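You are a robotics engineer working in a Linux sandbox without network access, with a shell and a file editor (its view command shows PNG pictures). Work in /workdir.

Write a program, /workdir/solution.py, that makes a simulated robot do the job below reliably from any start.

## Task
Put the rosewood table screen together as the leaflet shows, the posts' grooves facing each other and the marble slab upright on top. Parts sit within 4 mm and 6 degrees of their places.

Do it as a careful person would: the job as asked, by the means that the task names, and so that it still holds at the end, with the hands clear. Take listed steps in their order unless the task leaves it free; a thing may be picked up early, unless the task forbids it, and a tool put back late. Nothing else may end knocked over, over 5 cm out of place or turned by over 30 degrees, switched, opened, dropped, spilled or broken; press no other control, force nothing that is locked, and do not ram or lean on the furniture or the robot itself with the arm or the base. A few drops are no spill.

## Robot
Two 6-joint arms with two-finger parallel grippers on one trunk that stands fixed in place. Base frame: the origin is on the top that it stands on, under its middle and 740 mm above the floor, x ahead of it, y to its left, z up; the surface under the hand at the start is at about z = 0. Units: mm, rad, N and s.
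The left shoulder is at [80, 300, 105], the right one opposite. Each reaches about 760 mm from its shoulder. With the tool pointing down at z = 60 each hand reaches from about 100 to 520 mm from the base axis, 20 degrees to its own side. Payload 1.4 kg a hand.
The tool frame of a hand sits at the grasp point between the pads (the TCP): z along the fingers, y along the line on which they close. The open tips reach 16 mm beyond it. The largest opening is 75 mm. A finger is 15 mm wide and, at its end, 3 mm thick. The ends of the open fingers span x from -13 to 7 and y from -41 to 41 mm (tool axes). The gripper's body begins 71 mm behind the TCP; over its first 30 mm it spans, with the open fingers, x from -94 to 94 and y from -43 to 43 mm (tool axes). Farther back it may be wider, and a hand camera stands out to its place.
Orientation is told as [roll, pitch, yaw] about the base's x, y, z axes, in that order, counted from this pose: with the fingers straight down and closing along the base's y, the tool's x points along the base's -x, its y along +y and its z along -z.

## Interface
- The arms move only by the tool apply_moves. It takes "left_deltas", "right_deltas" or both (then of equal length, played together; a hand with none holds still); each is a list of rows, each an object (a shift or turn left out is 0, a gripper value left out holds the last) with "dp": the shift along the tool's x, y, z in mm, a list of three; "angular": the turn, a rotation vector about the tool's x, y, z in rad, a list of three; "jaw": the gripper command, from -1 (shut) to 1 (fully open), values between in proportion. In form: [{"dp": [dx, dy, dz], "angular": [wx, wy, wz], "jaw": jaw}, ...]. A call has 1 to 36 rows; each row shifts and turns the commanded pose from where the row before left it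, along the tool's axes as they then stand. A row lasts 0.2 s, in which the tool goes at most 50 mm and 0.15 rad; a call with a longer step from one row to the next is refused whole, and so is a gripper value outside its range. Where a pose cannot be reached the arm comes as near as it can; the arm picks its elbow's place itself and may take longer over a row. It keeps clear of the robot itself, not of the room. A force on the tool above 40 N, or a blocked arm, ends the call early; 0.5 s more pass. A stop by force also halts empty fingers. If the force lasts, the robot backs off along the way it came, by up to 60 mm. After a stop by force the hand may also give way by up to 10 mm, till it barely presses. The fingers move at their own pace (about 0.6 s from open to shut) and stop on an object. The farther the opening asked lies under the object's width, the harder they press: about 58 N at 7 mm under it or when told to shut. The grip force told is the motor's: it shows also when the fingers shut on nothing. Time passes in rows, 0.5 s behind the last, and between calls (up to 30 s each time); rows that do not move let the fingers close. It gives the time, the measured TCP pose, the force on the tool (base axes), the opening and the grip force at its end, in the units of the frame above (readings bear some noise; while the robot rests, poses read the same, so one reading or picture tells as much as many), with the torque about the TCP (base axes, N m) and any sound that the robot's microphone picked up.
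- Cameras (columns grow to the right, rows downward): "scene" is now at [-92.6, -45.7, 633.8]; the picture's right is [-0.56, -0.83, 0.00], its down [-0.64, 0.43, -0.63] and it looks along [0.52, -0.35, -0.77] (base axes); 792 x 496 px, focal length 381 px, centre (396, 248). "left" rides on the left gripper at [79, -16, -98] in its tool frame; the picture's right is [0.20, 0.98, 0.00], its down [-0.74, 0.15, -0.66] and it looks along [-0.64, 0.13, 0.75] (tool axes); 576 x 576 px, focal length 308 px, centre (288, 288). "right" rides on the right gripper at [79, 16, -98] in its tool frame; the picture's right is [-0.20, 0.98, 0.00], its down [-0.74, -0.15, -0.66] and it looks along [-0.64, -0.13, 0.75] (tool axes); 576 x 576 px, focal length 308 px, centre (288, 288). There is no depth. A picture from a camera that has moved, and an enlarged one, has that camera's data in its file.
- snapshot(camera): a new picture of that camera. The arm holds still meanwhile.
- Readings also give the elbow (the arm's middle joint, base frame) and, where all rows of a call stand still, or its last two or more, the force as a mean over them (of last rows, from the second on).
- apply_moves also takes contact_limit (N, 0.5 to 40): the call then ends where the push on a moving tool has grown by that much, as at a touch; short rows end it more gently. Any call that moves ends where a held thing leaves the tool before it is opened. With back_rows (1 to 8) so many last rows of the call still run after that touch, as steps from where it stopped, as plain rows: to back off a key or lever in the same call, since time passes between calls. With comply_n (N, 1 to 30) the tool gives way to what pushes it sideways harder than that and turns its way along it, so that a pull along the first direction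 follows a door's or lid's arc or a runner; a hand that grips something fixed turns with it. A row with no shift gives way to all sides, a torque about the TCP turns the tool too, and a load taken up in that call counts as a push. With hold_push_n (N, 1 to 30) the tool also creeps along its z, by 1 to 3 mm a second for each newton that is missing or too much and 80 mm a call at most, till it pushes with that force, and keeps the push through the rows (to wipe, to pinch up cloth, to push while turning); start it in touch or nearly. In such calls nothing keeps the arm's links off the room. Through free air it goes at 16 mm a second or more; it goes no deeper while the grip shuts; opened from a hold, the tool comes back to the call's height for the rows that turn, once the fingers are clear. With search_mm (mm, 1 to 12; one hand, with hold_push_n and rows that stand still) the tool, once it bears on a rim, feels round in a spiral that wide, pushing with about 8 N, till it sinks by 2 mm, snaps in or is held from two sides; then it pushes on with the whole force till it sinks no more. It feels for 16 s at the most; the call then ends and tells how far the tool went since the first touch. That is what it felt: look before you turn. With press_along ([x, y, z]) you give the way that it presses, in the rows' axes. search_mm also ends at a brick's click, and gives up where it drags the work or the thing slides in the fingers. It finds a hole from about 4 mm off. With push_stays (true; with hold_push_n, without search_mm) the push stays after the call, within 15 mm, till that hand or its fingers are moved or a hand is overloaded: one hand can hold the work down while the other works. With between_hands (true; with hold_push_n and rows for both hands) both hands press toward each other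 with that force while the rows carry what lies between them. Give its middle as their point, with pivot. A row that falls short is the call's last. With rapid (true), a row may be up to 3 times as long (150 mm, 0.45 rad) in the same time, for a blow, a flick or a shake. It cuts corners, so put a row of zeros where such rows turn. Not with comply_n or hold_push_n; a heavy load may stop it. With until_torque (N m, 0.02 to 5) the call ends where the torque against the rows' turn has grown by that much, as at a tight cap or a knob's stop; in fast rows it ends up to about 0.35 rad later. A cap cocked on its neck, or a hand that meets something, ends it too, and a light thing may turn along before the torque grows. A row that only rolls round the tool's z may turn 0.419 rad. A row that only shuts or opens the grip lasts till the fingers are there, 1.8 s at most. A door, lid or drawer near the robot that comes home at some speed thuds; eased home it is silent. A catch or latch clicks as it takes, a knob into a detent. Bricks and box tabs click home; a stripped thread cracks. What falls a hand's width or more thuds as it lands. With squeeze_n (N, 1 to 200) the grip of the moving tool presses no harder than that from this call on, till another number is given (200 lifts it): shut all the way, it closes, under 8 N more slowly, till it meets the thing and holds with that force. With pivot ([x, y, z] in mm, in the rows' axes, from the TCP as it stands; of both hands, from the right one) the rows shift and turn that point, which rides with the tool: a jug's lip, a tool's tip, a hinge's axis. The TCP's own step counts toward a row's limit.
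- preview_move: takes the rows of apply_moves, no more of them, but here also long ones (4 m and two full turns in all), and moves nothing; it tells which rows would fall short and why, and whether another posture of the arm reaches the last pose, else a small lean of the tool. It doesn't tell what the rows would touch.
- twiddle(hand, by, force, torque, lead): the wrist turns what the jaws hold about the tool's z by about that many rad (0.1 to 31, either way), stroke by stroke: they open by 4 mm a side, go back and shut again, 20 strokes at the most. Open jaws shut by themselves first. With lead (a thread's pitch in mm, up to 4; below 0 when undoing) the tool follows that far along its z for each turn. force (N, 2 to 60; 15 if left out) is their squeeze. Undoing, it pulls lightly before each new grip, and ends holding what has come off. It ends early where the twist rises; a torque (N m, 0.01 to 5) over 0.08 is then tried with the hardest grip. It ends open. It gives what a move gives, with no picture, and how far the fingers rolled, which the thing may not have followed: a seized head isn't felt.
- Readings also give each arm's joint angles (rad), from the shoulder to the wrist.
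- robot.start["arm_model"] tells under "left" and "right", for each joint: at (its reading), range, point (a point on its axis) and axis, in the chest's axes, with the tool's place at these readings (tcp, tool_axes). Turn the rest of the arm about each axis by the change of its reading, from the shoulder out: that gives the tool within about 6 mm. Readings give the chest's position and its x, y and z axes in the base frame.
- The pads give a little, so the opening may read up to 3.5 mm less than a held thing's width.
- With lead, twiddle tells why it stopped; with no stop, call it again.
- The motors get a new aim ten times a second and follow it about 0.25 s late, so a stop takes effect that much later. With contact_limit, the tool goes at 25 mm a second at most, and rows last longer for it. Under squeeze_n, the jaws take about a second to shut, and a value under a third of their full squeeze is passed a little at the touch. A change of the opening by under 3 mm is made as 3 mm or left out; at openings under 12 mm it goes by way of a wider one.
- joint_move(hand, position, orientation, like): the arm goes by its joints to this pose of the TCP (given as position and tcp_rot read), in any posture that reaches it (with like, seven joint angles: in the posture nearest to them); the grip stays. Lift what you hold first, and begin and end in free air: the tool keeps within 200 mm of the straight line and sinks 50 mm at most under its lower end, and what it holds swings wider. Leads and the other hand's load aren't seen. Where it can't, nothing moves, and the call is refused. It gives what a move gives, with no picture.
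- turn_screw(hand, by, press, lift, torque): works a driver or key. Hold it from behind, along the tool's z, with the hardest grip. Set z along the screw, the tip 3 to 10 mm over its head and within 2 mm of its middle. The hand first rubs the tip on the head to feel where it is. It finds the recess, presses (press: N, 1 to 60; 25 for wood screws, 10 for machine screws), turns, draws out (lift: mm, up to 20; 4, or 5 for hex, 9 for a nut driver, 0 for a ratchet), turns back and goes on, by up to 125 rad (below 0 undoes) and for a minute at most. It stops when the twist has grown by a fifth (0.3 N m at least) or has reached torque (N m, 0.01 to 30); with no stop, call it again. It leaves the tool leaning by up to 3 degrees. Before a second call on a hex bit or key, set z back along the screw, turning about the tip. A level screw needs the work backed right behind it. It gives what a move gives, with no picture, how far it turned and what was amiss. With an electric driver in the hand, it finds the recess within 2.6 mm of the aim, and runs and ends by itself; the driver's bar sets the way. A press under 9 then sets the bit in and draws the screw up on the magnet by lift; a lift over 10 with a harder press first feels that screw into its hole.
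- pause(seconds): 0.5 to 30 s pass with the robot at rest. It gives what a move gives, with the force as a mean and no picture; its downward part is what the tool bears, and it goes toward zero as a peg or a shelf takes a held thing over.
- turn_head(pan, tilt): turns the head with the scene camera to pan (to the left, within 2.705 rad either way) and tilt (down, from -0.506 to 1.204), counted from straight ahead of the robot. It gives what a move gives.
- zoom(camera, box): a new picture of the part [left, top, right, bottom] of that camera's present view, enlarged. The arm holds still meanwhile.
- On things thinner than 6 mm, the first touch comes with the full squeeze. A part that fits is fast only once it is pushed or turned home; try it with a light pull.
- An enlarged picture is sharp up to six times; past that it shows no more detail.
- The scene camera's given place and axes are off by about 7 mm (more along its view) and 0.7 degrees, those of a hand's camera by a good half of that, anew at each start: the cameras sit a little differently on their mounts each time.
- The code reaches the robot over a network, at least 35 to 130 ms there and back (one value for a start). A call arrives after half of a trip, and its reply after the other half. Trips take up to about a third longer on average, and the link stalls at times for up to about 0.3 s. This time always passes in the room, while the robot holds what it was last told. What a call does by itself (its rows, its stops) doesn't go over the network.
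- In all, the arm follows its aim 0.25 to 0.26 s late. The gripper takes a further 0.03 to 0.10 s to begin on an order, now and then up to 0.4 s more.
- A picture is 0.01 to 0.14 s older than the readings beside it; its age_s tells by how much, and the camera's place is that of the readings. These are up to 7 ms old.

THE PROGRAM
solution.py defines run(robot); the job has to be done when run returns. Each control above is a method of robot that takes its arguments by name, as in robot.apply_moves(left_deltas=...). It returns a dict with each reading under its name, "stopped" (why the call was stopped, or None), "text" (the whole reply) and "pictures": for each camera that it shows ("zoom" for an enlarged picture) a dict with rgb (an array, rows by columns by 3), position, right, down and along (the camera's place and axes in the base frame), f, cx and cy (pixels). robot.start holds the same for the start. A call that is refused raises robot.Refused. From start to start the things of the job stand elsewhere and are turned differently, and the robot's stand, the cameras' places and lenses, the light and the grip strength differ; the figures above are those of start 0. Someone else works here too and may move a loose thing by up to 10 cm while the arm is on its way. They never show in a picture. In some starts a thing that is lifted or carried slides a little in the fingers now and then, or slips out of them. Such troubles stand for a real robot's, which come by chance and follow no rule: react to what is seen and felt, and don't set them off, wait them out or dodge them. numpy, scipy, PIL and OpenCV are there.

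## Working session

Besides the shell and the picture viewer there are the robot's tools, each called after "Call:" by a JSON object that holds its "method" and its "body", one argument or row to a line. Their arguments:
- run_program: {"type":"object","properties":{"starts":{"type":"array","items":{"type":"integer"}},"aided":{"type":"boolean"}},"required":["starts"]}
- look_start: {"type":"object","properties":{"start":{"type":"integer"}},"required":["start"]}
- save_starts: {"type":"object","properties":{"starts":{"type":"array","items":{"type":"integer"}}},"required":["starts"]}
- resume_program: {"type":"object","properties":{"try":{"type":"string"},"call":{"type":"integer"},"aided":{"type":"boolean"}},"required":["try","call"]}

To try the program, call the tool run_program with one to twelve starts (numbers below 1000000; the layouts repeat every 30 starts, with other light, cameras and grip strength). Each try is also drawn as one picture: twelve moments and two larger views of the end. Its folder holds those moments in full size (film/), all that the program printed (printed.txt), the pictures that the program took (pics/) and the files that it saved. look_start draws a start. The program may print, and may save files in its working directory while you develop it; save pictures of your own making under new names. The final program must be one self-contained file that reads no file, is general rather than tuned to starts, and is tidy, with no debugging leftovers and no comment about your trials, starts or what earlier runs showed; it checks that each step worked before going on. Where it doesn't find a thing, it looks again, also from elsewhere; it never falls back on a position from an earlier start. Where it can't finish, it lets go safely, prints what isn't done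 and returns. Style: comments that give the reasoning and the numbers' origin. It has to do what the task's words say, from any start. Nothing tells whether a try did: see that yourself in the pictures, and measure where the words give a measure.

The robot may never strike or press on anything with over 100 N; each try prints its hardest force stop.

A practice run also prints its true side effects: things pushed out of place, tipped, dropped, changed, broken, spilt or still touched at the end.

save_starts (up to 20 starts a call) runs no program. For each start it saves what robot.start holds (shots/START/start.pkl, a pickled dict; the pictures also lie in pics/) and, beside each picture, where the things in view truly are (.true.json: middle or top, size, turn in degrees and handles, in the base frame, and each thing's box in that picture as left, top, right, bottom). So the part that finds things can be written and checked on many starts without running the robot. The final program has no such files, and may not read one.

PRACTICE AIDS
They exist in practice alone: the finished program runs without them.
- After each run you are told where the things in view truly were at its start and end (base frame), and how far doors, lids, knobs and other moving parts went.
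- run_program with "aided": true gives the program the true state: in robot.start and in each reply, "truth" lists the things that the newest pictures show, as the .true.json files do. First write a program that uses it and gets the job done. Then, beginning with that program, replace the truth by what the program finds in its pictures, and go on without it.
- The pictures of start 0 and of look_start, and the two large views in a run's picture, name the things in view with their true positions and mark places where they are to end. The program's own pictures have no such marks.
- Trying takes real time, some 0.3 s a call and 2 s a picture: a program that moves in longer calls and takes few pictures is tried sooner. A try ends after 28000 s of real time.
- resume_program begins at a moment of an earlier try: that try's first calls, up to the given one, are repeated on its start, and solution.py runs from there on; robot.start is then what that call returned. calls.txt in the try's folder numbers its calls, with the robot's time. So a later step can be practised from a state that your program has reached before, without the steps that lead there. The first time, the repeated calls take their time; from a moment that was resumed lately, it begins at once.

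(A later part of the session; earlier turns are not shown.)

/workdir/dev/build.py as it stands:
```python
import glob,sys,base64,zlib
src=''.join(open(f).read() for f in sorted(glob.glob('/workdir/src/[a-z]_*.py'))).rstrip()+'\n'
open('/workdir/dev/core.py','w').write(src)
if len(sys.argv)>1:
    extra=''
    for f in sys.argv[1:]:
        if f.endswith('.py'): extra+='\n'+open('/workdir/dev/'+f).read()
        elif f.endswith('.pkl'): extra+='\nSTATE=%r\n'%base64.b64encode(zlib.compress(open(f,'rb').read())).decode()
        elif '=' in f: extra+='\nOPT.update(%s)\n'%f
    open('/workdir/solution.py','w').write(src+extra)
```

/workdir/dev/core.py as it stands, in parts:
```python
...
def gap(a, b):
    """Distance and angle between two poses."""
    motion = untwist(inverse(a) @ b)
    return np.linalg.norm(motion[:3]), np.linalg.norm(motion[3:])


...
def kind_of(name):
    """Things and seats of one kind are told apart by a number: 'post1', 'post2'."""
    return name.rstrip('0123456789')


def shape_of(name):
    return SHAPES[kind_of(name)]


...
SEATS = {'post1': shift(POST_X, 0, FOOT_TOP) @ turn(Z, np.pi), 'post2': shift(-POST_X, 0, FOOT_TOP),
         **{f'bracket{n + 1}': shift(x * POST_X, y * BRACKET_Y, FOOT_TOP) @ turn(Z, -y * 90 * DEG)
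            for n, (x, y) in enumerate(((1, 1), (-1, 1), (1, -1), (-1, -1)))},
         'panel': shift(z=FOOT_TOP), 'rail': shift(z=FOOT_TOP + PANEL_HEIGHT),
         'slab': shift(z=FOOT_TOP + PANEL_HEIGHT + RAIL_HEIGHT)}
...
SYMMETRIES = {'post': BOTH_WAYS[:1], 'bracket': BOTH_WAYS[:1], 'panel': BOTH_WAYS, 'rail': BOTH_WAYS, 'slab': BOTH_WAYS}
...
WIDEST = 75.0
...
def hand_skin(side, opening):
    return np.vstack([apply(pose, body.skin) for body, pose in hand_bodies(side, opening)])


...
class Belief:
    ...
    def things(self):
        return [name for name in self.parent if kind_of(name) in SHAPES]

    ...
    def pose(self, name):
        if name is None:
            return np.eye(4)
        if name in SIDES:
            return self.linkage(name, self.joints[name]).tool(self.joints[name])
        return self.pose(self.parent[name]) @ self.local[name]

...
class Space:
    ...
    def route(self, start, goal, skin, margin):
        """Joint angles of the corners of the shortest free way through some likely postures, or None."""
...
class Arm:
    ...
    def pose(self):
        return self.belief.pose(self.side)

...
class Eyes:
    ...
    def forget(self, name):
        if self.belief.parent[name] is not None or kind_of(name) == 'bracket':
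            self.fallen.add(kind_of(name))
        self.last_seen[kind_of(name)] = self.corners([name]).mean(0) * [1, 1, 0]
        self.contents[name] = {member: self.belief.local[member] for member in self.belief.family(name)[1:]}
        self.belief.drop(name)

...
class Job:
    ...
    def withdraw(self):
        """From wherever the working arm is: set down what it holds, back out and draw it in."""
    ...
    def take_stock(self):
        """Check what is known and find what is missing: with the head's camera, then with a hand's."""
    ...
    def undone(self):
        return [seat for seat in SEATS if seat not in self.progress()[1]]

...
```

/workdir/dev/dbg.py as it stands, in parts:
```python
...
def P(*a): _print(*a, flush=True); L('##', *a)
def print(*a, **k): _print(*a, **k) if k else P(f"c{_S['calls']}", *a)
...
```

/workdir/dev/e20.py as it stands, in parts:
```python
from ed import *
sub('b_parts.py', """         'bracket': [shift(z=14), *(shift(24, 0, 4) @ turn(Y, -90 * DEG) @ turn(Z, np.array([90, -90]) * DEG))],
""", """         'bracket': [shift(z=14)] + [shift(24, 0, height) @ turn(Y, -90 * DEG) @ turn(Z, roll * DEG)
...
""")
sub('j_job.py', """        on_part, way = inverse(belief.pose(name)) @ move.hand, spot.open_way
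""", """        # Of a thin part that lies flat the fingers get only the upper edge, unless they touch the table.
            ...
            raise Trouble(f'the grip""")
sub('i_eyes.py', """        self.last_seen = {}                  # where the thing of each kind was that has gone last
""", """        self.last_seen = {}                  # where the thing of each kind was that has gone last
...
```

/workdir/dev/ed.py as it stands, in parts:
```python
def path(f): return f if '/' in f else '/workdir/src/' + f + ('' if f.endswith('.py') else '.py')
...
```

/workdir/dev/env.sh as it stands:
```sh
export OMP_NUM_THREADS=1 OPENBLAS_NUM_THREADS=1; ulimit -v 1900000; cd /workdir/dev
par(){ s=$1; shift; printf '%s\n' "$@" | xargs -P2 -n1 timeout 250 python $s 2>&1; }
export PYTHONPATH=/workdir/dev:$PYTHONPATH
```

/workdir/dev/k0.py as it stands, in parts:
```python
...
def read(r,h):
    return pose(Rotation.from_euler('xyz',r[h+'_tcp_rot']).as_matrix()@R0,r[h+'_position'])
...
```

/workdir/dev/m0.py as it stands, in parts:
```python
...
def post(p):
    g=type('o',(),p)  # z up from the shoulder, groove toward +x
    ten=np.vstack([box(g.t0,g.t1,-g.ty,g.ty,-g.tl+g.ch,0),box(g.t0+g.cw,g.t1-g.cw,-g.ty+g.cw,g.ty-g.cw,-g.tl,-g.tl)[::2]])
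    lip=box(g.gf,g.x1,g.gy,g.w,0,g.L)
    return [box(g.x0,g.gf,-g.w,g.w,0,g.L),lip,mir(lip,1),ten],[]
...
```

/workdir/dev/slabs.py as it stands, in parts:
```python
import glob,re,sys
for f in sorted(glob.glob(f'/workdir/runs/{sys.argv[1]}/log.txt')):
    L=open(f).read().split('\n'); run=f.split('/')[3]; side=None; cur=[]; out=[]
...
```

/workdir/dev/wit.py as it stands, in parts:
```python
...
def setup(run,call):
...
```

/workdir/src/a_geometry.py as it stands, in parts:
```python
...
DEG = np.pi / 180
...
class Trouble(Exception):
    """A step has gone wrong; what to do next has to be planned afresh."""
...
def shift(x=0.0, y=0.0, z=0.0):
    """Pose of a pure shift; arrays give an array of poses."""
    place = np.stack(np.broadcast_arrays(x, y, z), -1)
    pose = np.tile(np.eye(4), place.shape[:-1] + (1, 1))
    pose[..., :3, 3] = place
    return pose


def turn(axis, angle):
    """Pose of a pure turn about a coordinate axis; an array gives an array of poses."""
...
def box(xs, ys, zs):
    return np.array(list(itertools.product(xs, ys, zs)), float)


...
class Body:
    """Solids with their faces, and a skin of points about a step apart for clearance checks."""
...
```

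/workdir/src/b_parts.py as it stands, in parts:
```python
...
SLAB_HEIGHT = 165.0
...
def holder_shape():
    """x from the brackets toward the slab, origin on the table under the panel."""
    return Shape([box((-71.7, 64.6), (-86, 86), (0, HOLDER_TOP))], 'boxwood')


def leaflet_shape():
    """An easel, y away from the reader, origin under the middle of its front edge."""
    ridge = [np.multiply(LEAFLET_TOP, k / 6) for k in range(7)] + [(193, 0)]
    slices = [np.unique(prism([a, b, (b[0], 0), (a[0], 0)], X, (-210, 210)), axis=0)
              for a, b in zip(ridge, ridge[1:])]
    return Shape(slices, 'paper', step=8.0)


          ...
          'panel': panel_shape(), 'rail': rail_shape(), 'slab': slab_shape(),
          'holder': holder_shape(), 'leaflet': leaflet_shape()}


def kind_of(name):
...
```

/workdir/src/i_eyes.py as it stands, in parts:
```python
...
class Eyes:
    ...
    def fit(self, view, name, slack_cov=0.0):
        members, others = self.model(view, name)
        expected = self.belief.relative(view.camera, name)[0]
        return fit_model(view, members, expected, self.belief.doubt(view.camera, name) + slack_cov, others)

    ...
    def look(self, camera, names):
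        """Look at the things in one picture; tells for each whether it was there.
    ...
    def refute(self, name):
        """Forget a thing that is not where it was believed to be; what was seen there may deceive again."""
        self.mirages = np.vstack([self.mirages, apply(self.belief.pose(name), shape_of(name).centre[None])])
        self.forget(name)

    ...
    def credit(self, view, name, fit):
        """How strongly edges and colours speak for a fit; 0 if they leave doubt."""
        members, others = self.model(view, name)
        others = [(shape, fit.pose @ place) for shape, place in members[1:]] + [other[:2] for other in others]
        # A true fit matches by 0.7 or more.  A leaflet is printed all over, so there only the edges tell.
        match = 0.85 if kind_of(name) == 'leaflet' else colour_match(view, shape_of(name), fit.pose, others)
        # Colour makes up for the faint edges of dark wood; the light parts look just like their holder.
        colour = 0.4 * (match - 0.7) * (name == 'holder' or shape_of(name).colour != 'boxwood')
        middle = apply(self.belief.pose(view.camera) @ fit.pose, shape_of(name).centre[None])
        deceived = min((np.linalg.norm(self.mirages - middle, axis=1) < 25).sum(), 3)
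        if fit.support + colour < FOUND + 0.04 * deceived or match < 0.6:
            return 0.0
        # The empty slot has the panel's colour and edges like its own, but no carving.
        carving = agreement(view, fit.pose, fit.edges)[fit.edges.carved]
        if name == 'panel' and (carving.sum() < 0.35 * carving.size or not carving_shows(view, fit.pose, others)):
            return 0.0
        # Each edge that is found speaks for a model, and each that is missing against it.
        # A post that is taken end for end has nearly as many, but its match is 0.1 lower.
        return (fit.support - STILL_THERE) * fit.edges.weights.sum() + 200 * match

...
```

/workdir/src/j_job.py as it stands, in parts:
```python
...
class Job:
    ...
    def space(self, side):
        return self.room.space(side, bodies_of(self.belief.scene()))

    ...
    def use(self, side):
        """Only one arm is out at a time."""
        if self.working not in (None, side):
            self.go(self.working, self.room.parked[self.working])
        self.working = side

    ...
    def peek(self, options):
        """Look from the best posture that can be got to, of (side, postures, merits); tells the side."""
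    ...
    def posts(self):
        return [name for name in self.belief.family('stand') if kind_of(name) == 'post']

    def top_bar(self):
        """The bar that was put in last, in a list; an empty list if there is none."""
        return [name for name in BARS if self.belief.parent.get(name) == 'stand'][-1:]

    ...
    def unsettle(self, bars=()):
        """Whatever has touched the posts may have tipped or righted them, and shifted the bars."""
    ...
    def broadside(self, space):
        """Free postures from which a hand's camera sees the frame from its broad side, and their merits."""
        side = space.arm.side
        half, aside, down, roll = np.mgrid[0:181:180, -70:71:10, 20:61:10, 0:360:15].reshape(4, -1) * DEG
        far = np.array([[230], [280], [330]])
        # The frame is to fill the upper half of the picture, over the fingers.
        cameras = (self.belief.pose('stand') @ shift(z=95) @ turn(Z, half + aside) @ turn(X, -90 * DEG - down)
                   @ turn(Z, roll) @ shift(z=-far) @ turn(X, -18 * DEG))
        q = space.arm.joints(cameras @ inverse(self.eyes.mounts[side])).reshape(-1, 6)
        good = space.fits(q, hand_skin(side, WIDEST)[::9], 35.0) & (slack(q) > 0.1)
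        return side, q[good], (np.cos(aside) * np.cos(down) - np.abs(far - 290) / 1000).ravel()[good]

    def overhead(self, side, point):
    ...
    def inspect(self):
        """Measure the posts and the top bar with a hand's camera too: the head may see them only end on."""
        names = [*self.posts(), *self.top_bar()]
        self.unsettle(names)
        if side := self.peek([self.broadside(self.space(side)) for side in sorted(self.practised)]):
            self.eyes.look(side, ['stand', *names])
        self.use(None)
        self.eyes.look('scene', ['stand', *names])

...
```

```bash
cd /workdir/dev; . ./env.sh; grep -n "^class Body" -A22 ../src/a_geometry.py; python - <<'E'
def sub(p,old,new):
    p='/workdir/src/'+p; s=open(p).read(); assert s.count(old)==1,(p,old,s.count(old)); open(p,'w').write(s.replace(old,new))
sub('j_job.py',"""        half, aside, down, roll = np.mgrid[0:181:180, -70:71:10, 20:61:10, 0:360:15].reshape(4, -1) * DEG
        far = np.array([[230], [280], [330]])
        # The frame is to fill the upper half of the picture, over the fingers.
        cameras = (self.belief.pose('stand') @ shift(z=95) @ turn(Z, half + aside) @ turn(X, -90 * DEG - down)
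                   @ turn(Z, roll) @ shift(z=-far) @ turn(X, -18 * DEG))
""","""        angles = np.mgrid[0:181:180, -70:71:10, 20:61:10, 0:360:15, -20:21:20].reshape(5, -1) * DEG
        (half, aside, down, roll, skew), far = angles, np.array([[230], [280], [330]])
        # The frame is to fill the upper half of the picture, over the fingers; best in the middle of that.
        cameras = (self.belief.pose('stand') @ shift(z=95) @ turn(Z, half + aside) @ turn(X, -90 * DEG - down)
                   @ turn(Z, roll) @ shift(z=-far) @ turn(X, -18 * DEG) @ turn(Y, skew))
""")
sub('j_job.py',"""        return side, q[good], (np.cos(aside) * np.cos(down) - np.abs(far - 290) / 1000).ravel()[good]
""","""        merits = np.cos(aside) * np.cos(down) - np.abs(far - 290) / 1000 - np.abs(skew) / 2
        return side, q[good], merits.ravel()[good]
""")
sub('j_job.py',"""        names = [*self.posts(), *self.top_bar()]
        self.unsettle(names)
        if side := self.peek([self.broadside(self.space(side)) for side in sorted(self.practised)]):
            self.eyes.look(side, ['stand', *names])
        self.use(None)
""","""        *_, bar = names = [*self.posts(), *self.top_bar()]
        self.unsettle(names)
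        side = self.peek([self.broadside(self.space(side)) for side in sorted(self.practised)])
        if side and self.eyes.look(side, ['stand', *names])[bar] is False:
            self.eyes.refute(bar)
            raise Trouble(f'the {bar} is not in the frame')
        self.use(None)
""")
sub('i_eyes.py',"""        # A true fit matches by 0.7 or more.""","""        others += [(MARBLE, fit.pose)] * (name == 'slab')
        # A true fit matches by 0.7 or more.""")
sub('b_parts.py',"""          'holder': holder_shape(), 'leaflet': leaflet_shape()}
""","""          'holder': holder_shape(), 'leaflet': leaflet_shape()}
MARBLE = Body([box((-56, 56), (-7, 7), (12, SLAB_HEIGHT - 12))], 30)    # only the slab's rim is of rosewood
""")
E
python build.py; cat > wit2.py <<'E'
from wit import *
import sys
for f in sorted(glob.glob(f'/workdir/runs/{sys.argv[1]}/log.txt')):
    run=f.split('/')[3]
    for c in re.findall(r'## c(\d+) \d+s plan\(\d+s\) slab:\w -> slab',open(f).read())[:1]:
        if not os.path.exists(f'/workdir/runs/{run}/state_{c}.pkl'): continue
        try: j,m,side,space=setup(run,c)
        except Exception as e: print(run,'skip',repr(e)[:50]); continue
        if m.name!='slab': continue
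        t=time.time(); _,post,mer=j.broadside(space); t=time.time()-t; skin=hand_skin(side,WIDEST)
        k=next((k for k,i in enumerate(np.argsort(-mer)[:20]) if space.route(j.room.parked[side],post[i],skin,35.0)),None)
        print(run,side,len(post),k,k is not None and round(np.sort(-mer)[k],2),f'{t:.1f}s',flush=True)
E
(python wit2.py '07[46]*' > /tmp/w1.txt 2>&1 &); python wit2.py '0[67][0-2]*' > /tmp/w2.txt 2>&1; cat /tmp/w1.txt /tmp/w2.txt
```

```text
150:class Body:
151-    """Solids with their faces, and a skin of points about a step apart for clearance checks."""
152-
153-    def __init__(self, solids, step):
154-        self.solids, self.faces = solids, faces_of(solids)
155-        self.corners = np.vstack(solids)
156-        self.centre = (self.corners.min(0) + self.corners.max(0)) / 2
157-        self.radius = np.linalg.norm(self.corners - self.centre, axis=1).max()
158-        points = []
159-        for solid in solids:
160-            for a, b, c in solid[ConvexHull(solid).simplices]:
161-                n = int(2 * max(np.linalg.norm(side) for side in (a - b, b - c, c - a)) / step) + 1
162-                i, j = np.tril_indices(n + 1)
163-                points.append(a + np.outer(i, b - a) / n + np.outer(j, c - b) / n)
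164-        points = np.vstack(points)
165-        thinned = points[np.unique(points // step, axis=0, return_index=True)[1]]
166-        self.skin = np.vstack([self.corners, thinned])
167-
168-    def holds(self, points, grow=0.0):
169-        return ((self.faces[..., :3] @ points.T + self.faces[..., 3:]).max(1) < grow).any(0)
170-
171-    def hides(self, eye, points, grow=0.0, beyond=1.0):
172-        """Whether it meets the lines of sight to the points, lengthened `beyond` times."""
074_start200 left 227 0 -0.9 1.4s
074_start202 left 398 5 -0.92 1.1s
074_start203 left 256 0 -0.9 0.8s
074_start204 left 298 0 -0.9 0.8s
074_start205 left 417 5 -0.9 1.0s
074_start206 left 620 0 -0.93 0.7s
074_start207 right 385 0 -0.84 1.0s
074_start208 left 302 1 -0.92 0.6s
074_start209 left 535 2 -0.93 0.7s
076_start210 left 194 0 -0.9 0.6s
076_start211 left 360 2 -0.9 0.6s
076_start212 left 456 5 -0.9 0.7s
076_start213 left 186 0 -0.9 0.4s
076_start214 left 230 0 -0.9 0.7s
076_start215 right 125 0 -0.76 0.5s
076_start216 left 460 4 -0.92 0.7s
076_start217 left 225 0 -0.9 0.6s
076_start218 left 241 0 -0.9 0.9s
076_start219 left 418 5 -0.9 0.6s
061_start170 left 221 0 -0.9 1.4s
061_start171 left 370 1 -0.93 0.9s
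061_start172 left 376 6 -0.92 0.7s
061_start173 left 227 0 -0.9 0.7s
061_start174 left 313 0 -0.9 0.9s
061_start175 left 525 6 -0.92 0.7s
061_start176 left 620 6 -0.92 1.1s
061_start177 right 402 0 -0.8 0.8s
061_start178 left 443 2 -0.93 0.6s
061_start179 left 532 3 -0.92 0.7s
070_start170 left 221 0 -0.9 0.6s
071_start170 left 221 0 -0.9 0.6s
072_start190 left 264 0 -0.9 0.5s
072_start192 left 95 0 -0.92 0.9s
072_start193 left 305 0 -0.9 0.6s
072_start194 left 496 6 -0.9 0.6s
072_start195 left 69 1 -0.89 0.8s
072_start196 right 77 0 -0.74 0.3s
072_start197 left 183 2 -0.92 0.9s
072_start198 left 299 1 -0.92 0.6s
072_start199 left 132 0 -0.89 1.0s
```

```bash
cd /workdir/dev; . ./env.sh; cat > lose.py <<'E'
_st=Job.step; _n=[0]
def _lose(s):
    P('LOSE', s.belief.parent['slab']); s.eyes.forget('slab'); s.take_stock(); P('FOUND', s.belief.parent.get('slab'))
def _step(s):
    if not _n[0]:
        _n[0]=1; _lose(s)
    return _st(s)
Job.step=_step
_wk=Job.work
def _work(s):
    _wk(s); s.withdraw(); _lose(s)
Job.work=_work
E
python build.py dbg.py lose.py ../runs/076_start215/state_463.pkl
```

```text
(no output)
```

Call:
{"method": "resume_program", "body": {
  "try": "076_start215",
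  "call": 463
}}

```text
start 215: the program ran to its end; ended at 925 s after 90 calls; force stops 0; side effects: none; picture: runs/077_start215/film.png
truly, at the start (base frame, mm): screen stand middle [304.0, -107.0, 14.0], turned 171.0 degrees; grooved post middle [335.0, -412.0, 9.0], turned 91.0 degrees; grooved post middle [200.0, -392.0, 9.0], turned 59.0 degrees; carved bracket middle [324.0, 147.0, 46.0], turned -173.0 degrees; carved bracket middle [329.0, 107.0, 46.0], turned -173.0 degrees; carved bracket middle [334.0, 67.0, 46.0], turned -173.0 degrees; carved bracket middle [338.0, 28.0, 46.0], turned -173.0 degrees; carved panel middle [379.0, 93.0, 25.0], turned -83.0 degrees; cross rail middle [346.0, -259.0, 8.0], turned -137.0 degrees; marble slab middle [425.0, 98.0, 89.0], turned -83.0 degrees; small block middle [378.0, 325.0, 11.0], turned 10.0 degrees; small block middle [388.0, 260.0, 11.0], turned -76.0 degrees; small block middle [306.0, 289.0, 11.0], turned -99.0 degrees; large cap block middle [413.0, 410.0, 18.0], turned -82.0 degrees; small block middle [306.0, 357.0, 11.0], turned -87.0 degrees; small block middle [306.0, 425.0, 11.0], turned -6.0 degrees
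truly, at the end (base frame, mm): screen stand middle [305.0, -111.0, 14.0], turned 170.0 degrees; grooved post middle [228.0, -97.0, 82.0], turned -10.0 degrees; grooved post middle [382.0, -124.0, 82.0], turned 170.0 degrees; carved bracket middle [387.0, -95.0, 53.0], turned 81.0 degrees; carved bracket middle [233.0, -69.0, 53.0], turned 80.0 degrees; carved bracket middle [377.0, -153.0, 53.0], turned -100.0 degrees; carved bracket middle [224.0, -126.0, 53.0], turned -100.0 degrees; carved panel middle [305.0, -111.0, 47.0], turned 170.0 degrees; cross rail middle [305.0, -111.0, 74.0], turned 170.0 degrees; marble slab middle [305.0, -111.0, 164.0], turned -10.0 degrees; small block middle [306.0, 357.0, 11.0], turned -87.0 degrees; small block middle [306.0, 289.0, 11.0], turned -99.0 degrees; small block middle [238.0, 289.0, 11.0], turned -102.0 degrees; small block middle [378.0, 325.0, 11.0], turned 10.0 degrees; small block middle [388.0, 260.0, 11.0], turned -76.0 degrees; slotted holder middle [376.0, 92.0, 11.0], turned -83.0 degrees
LOSE holder
FOUND holder
LOSE stand
FOUND stand
c553 The screen is put together.
sbl..
end calls 553 pics 37 real 761s sim 924s
```

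```bash
cd /workdir/dev; . ./env.sh; grep -h "credit\|slab \(True\|False\|None\|id\)\|enter\|offsets" ../runs/077_start215/log.txt | cut -c1-160; ./lg 76_start216 60 100 | cut -c1-150 | tail -30;  ./lg 76_start210 100 122 | cut -c1-150
```

```text
[470]     credit slab support 0.64 match 0.86 size 280 -> 276
[470]   fit 2 c470 s slab id 0.64 sh0.79 f 1268 [ 0.4  0.8  1.2 -0.9 -0.2  0.1]
[482]   fit 14 c482 l slab True 0.77/0.68/0.91 sh0.17 f 308 [ 0.4 -0.9 -2.4  0.5  0.  -0.1]
[485]   fit 17 c485 l slab True 0.75/0.85/0.87 sh0.29 f 308 [-0.7 -0.  -0.2  0.1  0.  -0.1]
[491]   fit 18 c491 l slab True 0.78/0.80/0.80 sh0.30 f 391 [-0.5  1.9  0.1  0.7  0.1  0.4]
[497]   fit 22 c497 l slab True-MOVED 0.17/0.50/0.67 sh0.30 f 308 [ 8.  -0.9 -0.9 -0.3 -2.8 -0.1]
[500]   fit 24 c500 l slab True 0.68/0.74/0.77 sh0.30 f 369 [ 0.4 -0.2 -0.2 -0.1 -0.3 -0. ]
[507]   fit 27 c507 l slab True 0.66/0.73/0.76 sh0.30 f 308 [ 0.2 -0.1 -0.1 -0.1 -0.2 -0. ]
[512]   fit 33 c512 r slab True 0.58/0.57/0.57 sh0.25 f 308 [-0.3 -0.6  0.2 -0.1  0.1  0.2]
[516] ## enter [-1.7 -1.   0.5]
[517] ## enter [-1.2 -2.1  2. ]
[527]   fit 35 c527 l slab True 0.84/0.92/0.92 sh0.15 f 308 [-0.2 -0.  -0.   0.   0.   0. ]
[531] ## offsets post1[ 0.1  0.2 -0.1] post2[ 0.2 -0.  -0. ] slab[ 0. -0. -0.]
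[535]   fit 42 c535 l slab True 0.84/0.89/0.91 sh0.32 f 442 [-0.3 -0.  -0.9  0.2 -0.2  0.1]
[538]   fit 46 c538 s slab True-MOVED 0.68/0.71/0.71 sh0.61 f 937 [ 1.4  0.9 -0.2 -0.1 -0.5 -0. ]
[538] ## offsets post1[0.1 0.1 0. ] post2[-0.1  0.2 -0.1] slab[ 0.   0.7 -0.9]
[545]     credit slab support 0.21 match -0.13 size 363 -> 0
[545]   fit 49 c545 s slab id 0.21 sh1.00 f 1261 [12.7 -5.6 19.4 10.6  0.1 -7.6]
[546]     credit slab support 0.72 match 1.00 size 188 -> 285
[546]   fit 50 c546 s slab id 0.72 sh0.61 f 1099 [-0.5  1.3 -2.4  0.4 -0.4 -0.1]
[546] ## offsets post1[0.1 0.1 0. ] post2[-0.1  0.2 -0.1] slab[-0.9 -0.1 -2.4]
[550]   fit 56 c550 l slab True 0.82/0.87/0.89 sh0.40 f 437 [-0.1 -0.1 -0.9  0.3 -0.   0. ]
[553]   fit 60 c553 s slab True 0.70/0.71/0.71 sh0.61 f 925 [-0.2 -0.4 -0.2 -0.5  0.1 -0.4]
[553] ## offsets post1[ 0. -0.  0.] post2[-0.   0.2 -0. ] slab[-0.2 -0.1 -0.7]
[63] fit 24 c63 r holder True 0.64/0.64 sh0.85 f 308 [-2.8 1.8 0.9 0.1 -0.4 0.4]
[63] fit 25 c63 r stand None 0.42/0.42 sh0.06 f 308 [0.2 1. 0.1 0. 0. 0.1]
[67] fit 26 c67 r holder True 0.69/0.69 sh0.63 f 308 [1. -1.8 -2.3 -0. 0.1 0.1]
[67] fit 27 c67 r stand True 0.65/0.64 sh0.24 f 308 [-0.2 -0.2 -0.1 -0. -0. 0.2]
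[67] fit 28 c67 r post1 True 0.66/0.67 sh0.18 f 308 [-0. 0.2 -0.2 -0.1 -0. 0. ]
[67] fit 29 c67 r post2 True 0.67/0.67 sh0.45 f 308 [-0.1 -0.3 -0.2 0.2 0. 0. ]
[70] fit 30 c70 r holder True 0.62/0.62 sh0.70 f 308 [-0.9 0.4 0. 0.1 -0.1 0.1]
[70] fit 31 c70 r stand True 0.76/0.77 sh0.48 f 308 [-0.2 -0. 0.4 0.1 0.1 -0. ]
[73] fit 32 c73 r holder True 0.59/0.59 sh0.61 f 308 [-0. -0.7 -0.8 -0.1 0.1 0. ]
[77] fit 33 c77 r holder True 0.57/0.59 sh0.54 f 308 [1. -0.1 0.1 -0. -0.1 -0.5]
[77] fit 34 c77 r stand True 0.75/0.75 sh0.73 f 308 [0.4 0.1 0.3 0.1 0. 0. ]
[77] ## c77 377s plan(102s) stand:r -> ([320.0, -380.0], 15) tilt 0 drop 0
[78] jaw 33.6 -> 33.3
[81] fit 35 c81 r stand True 0.74/0.75 sh0.66 f 422 [0.9 -1. 0.6 -0.1 0. 0. ]
[82] line to [258. -334.1 47.4] miss [0.3 -0.2 -0.2] F [0.3 -0.6 1. ] w 33.3
[83] fit 36 c83 r stand True 0.76/0.76 sh0.63 f 379 [0.2 -0.4 0.1 0. 0.1 0.1]
[84] line to [258.2 -333.9 37.4] miss [-0.3 -0.2 -0.1] F [-0.8 -1.1 1.6] w 33.3
[84] settled [-0.3 -0.2 -0.1] rot [-0.1 0.2 -0.2] F [-0.8 -1.1 1.6]
[85] line to [258.2 -333.9 25.4] miss [0.5 -0.3 -0.5] F [0.5 -0.7 1.2] w 33.3
[86] jaw 0.0 -> 17.7
[87] line to [258.1 -333.5 51.8] miss [1.2 -0.2 0.2] F [0.3 -0.1 -2.6] w 17.7
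[88] line to [258.1 -333.5 59.8] miss [1.6 -0. 0. ] F [-0.9 0.5 -3.6] w 17.7
[89] ## bearings stand vague 1.2 True [0.3 -0. 0.1 0.3 0.2 0.1]
[89] fit 37 c89 r stand True 0.82 sh0.41 f 308 [0.3 -0. 0.1 0.4 0.2 0.1]
[90] ## STOP apply_moves stopped in row 11 (right hand): the held thing left the tool; the commanded pose is now the measured one
[90] ## c90 Trouble: the right arm was stopped in row 11 (right hand): the held thing left the tool; the commanded pose is now the measured one.
[91] jaw 12.0 -> 12.0
[93] ## take stock
[96] fit 38 c96 s holder True 0.63/0.63 sh0.76 f 1345 [0.7 -0.2 -0.8 0.1 0. 0.2]
[99] fit 39 c99 s rail True 0.77/0.76 sh1.00 f 2030 [-0.8 -0.8 -0.8 -0.1 -0. 0.1]
[101] fit 49 c101 r stand True 0.82/0.83/0.83 sh0.38 f 346 [0. 0. 0.1 -0.1 -0. -0. ]
[102] line to [336.2 -318. 54.1] miss [0.6 0.1 0.6] F [-1.9 0.4 -3.4] w 17.6
[103] fit 50 c103 r stand True 0.82/0.83/0.83 sh0.39 f 346 [0. 0. 0.1 -0. -0. -0. ]
[104] line to [336.2 -318. 33.2] miss [0.1 0.5 -0.5] F [1.7 1. -1.2] w 17.6
[104] settled [0.2 0.5 -0.5] rot [-0.1 -0.1 -0.1] F [1.7 1. -1.2]
[105] line to [336.2 -318. 22.7] miss [-0.7 0.3 -2. ] F [0.7 -0.8 1.8] w 17.6
[106] line to [336.8 -318.2 24.7] miss [0.4 0.1 -0.1] F [-2.4 1.4 -0.7] w 17.6
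[107] jaw 33.6 -> 33.6
[108] line to [336.8 -318.2 44.7] miss [1.6 0.1 0.7] F [0.3 0.5 -1.2] w 33.6
[109] line to [336.8 -318.2 64.7] miss [1.1 0.2 0.9] F [0.3 0.2 -1.1] w 33.6
[110] fit 51 c110 r stand True 0.69/0.69 sh0.65 f 404 [0.4 -0.3 0.3 0. 0.1 -0.2]
[110] ## c110 488s plan(69s) post1:r -> post1 tilt 63 drop 0
[111] jaw 36 -> 36.7
[115] fit 52 c115 r post1 False 0.02/0.22 sh0.94 f 592 [-0. -0.1 0.1 -0. 0. 0. ]
[116] fit 53 c116 s post1 None 0.08/0.38 sh0.10 f 1490 [-1.3 3.8 0.3 0.2 0. -0.1]
[116] ## c116 Trouble: the post1 is not where it was.
[118] ## take stock
[121] fit 54 c121 s holder True 0.62/0.62 sh0.81 f 1180 [-7.2 0.6 1.1 -0.1 0. -0. ]
[122] fit 55 c122 s stand True 0.73/0.73 sh1.00 f 1490 [-0.7 0.6 0.4 -0.1 -0.1 0. ]
```

```bash
cd /workdir/dev; . ./env.sh; awk 'length>120 {print FILENAME": "FNR}' ../src/*.py; cp -r ../src src_bak21; cat > lose.py <<'E'
_st=Job.step; _done=set()
def _lose(s, name):
    b=s.belief; parent=b.parent[name]; pose=b.pose(name); kind=kind_of(name)
    s.withdraw()
    s.eyes.forget(name); c=_S['calls']
    try: s.take_stock()
    except Trouble as t:
        P('LOST', name, parent, 'c', c, t); raise
    mid=lambda n,T:(T@[*shape_of(n).centre,1])[:3]
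    n=min((n for n in b.things() if kind_of(n)==kind), key=lambda n: np.linalg.norm(mid(n,b.pose(n))-mid(name,pose)))
    d=np.linalg.norm(mid(n,b.pose(n))-mid(name,pose)); a=min(gap(b.pose(n)@S,pose)[1] for S in SYMMETRIES[kind])/DEG
    bad=d>4 or a>8 and kind!='post' or b.parent[n]!=parent
    (P if bad else L)('## REFOUND', name, parent, '->', b.parent[n], f'{d:.1f} mm {a:.0f} deg, calls {c}-{_S["calls"]}')
def _step(s):
    b=s.belief
    for name in list(b.things()):
        kind=kind_of(name); parent=b.parent.get(name)
        if parent=='stand': key=('seat',min(SEATS,key=lambda k:gap(SEATS[k],b.local[name])[0]+1000*(kind_of(k)!=kind)))
        elif parent=='holder' and s.undone() and kind_of(s.undone()[0])==kind: key=('slot',kind,len(s.undone()))
        else: continue
        if key not in _done and s.practised:
            _done.add(key); _lose(s,name)
    return _st(s)
Job.step=_step
E
python build.py dbg.py lose.py maxtroubles=12
```

```text
(no output)
```

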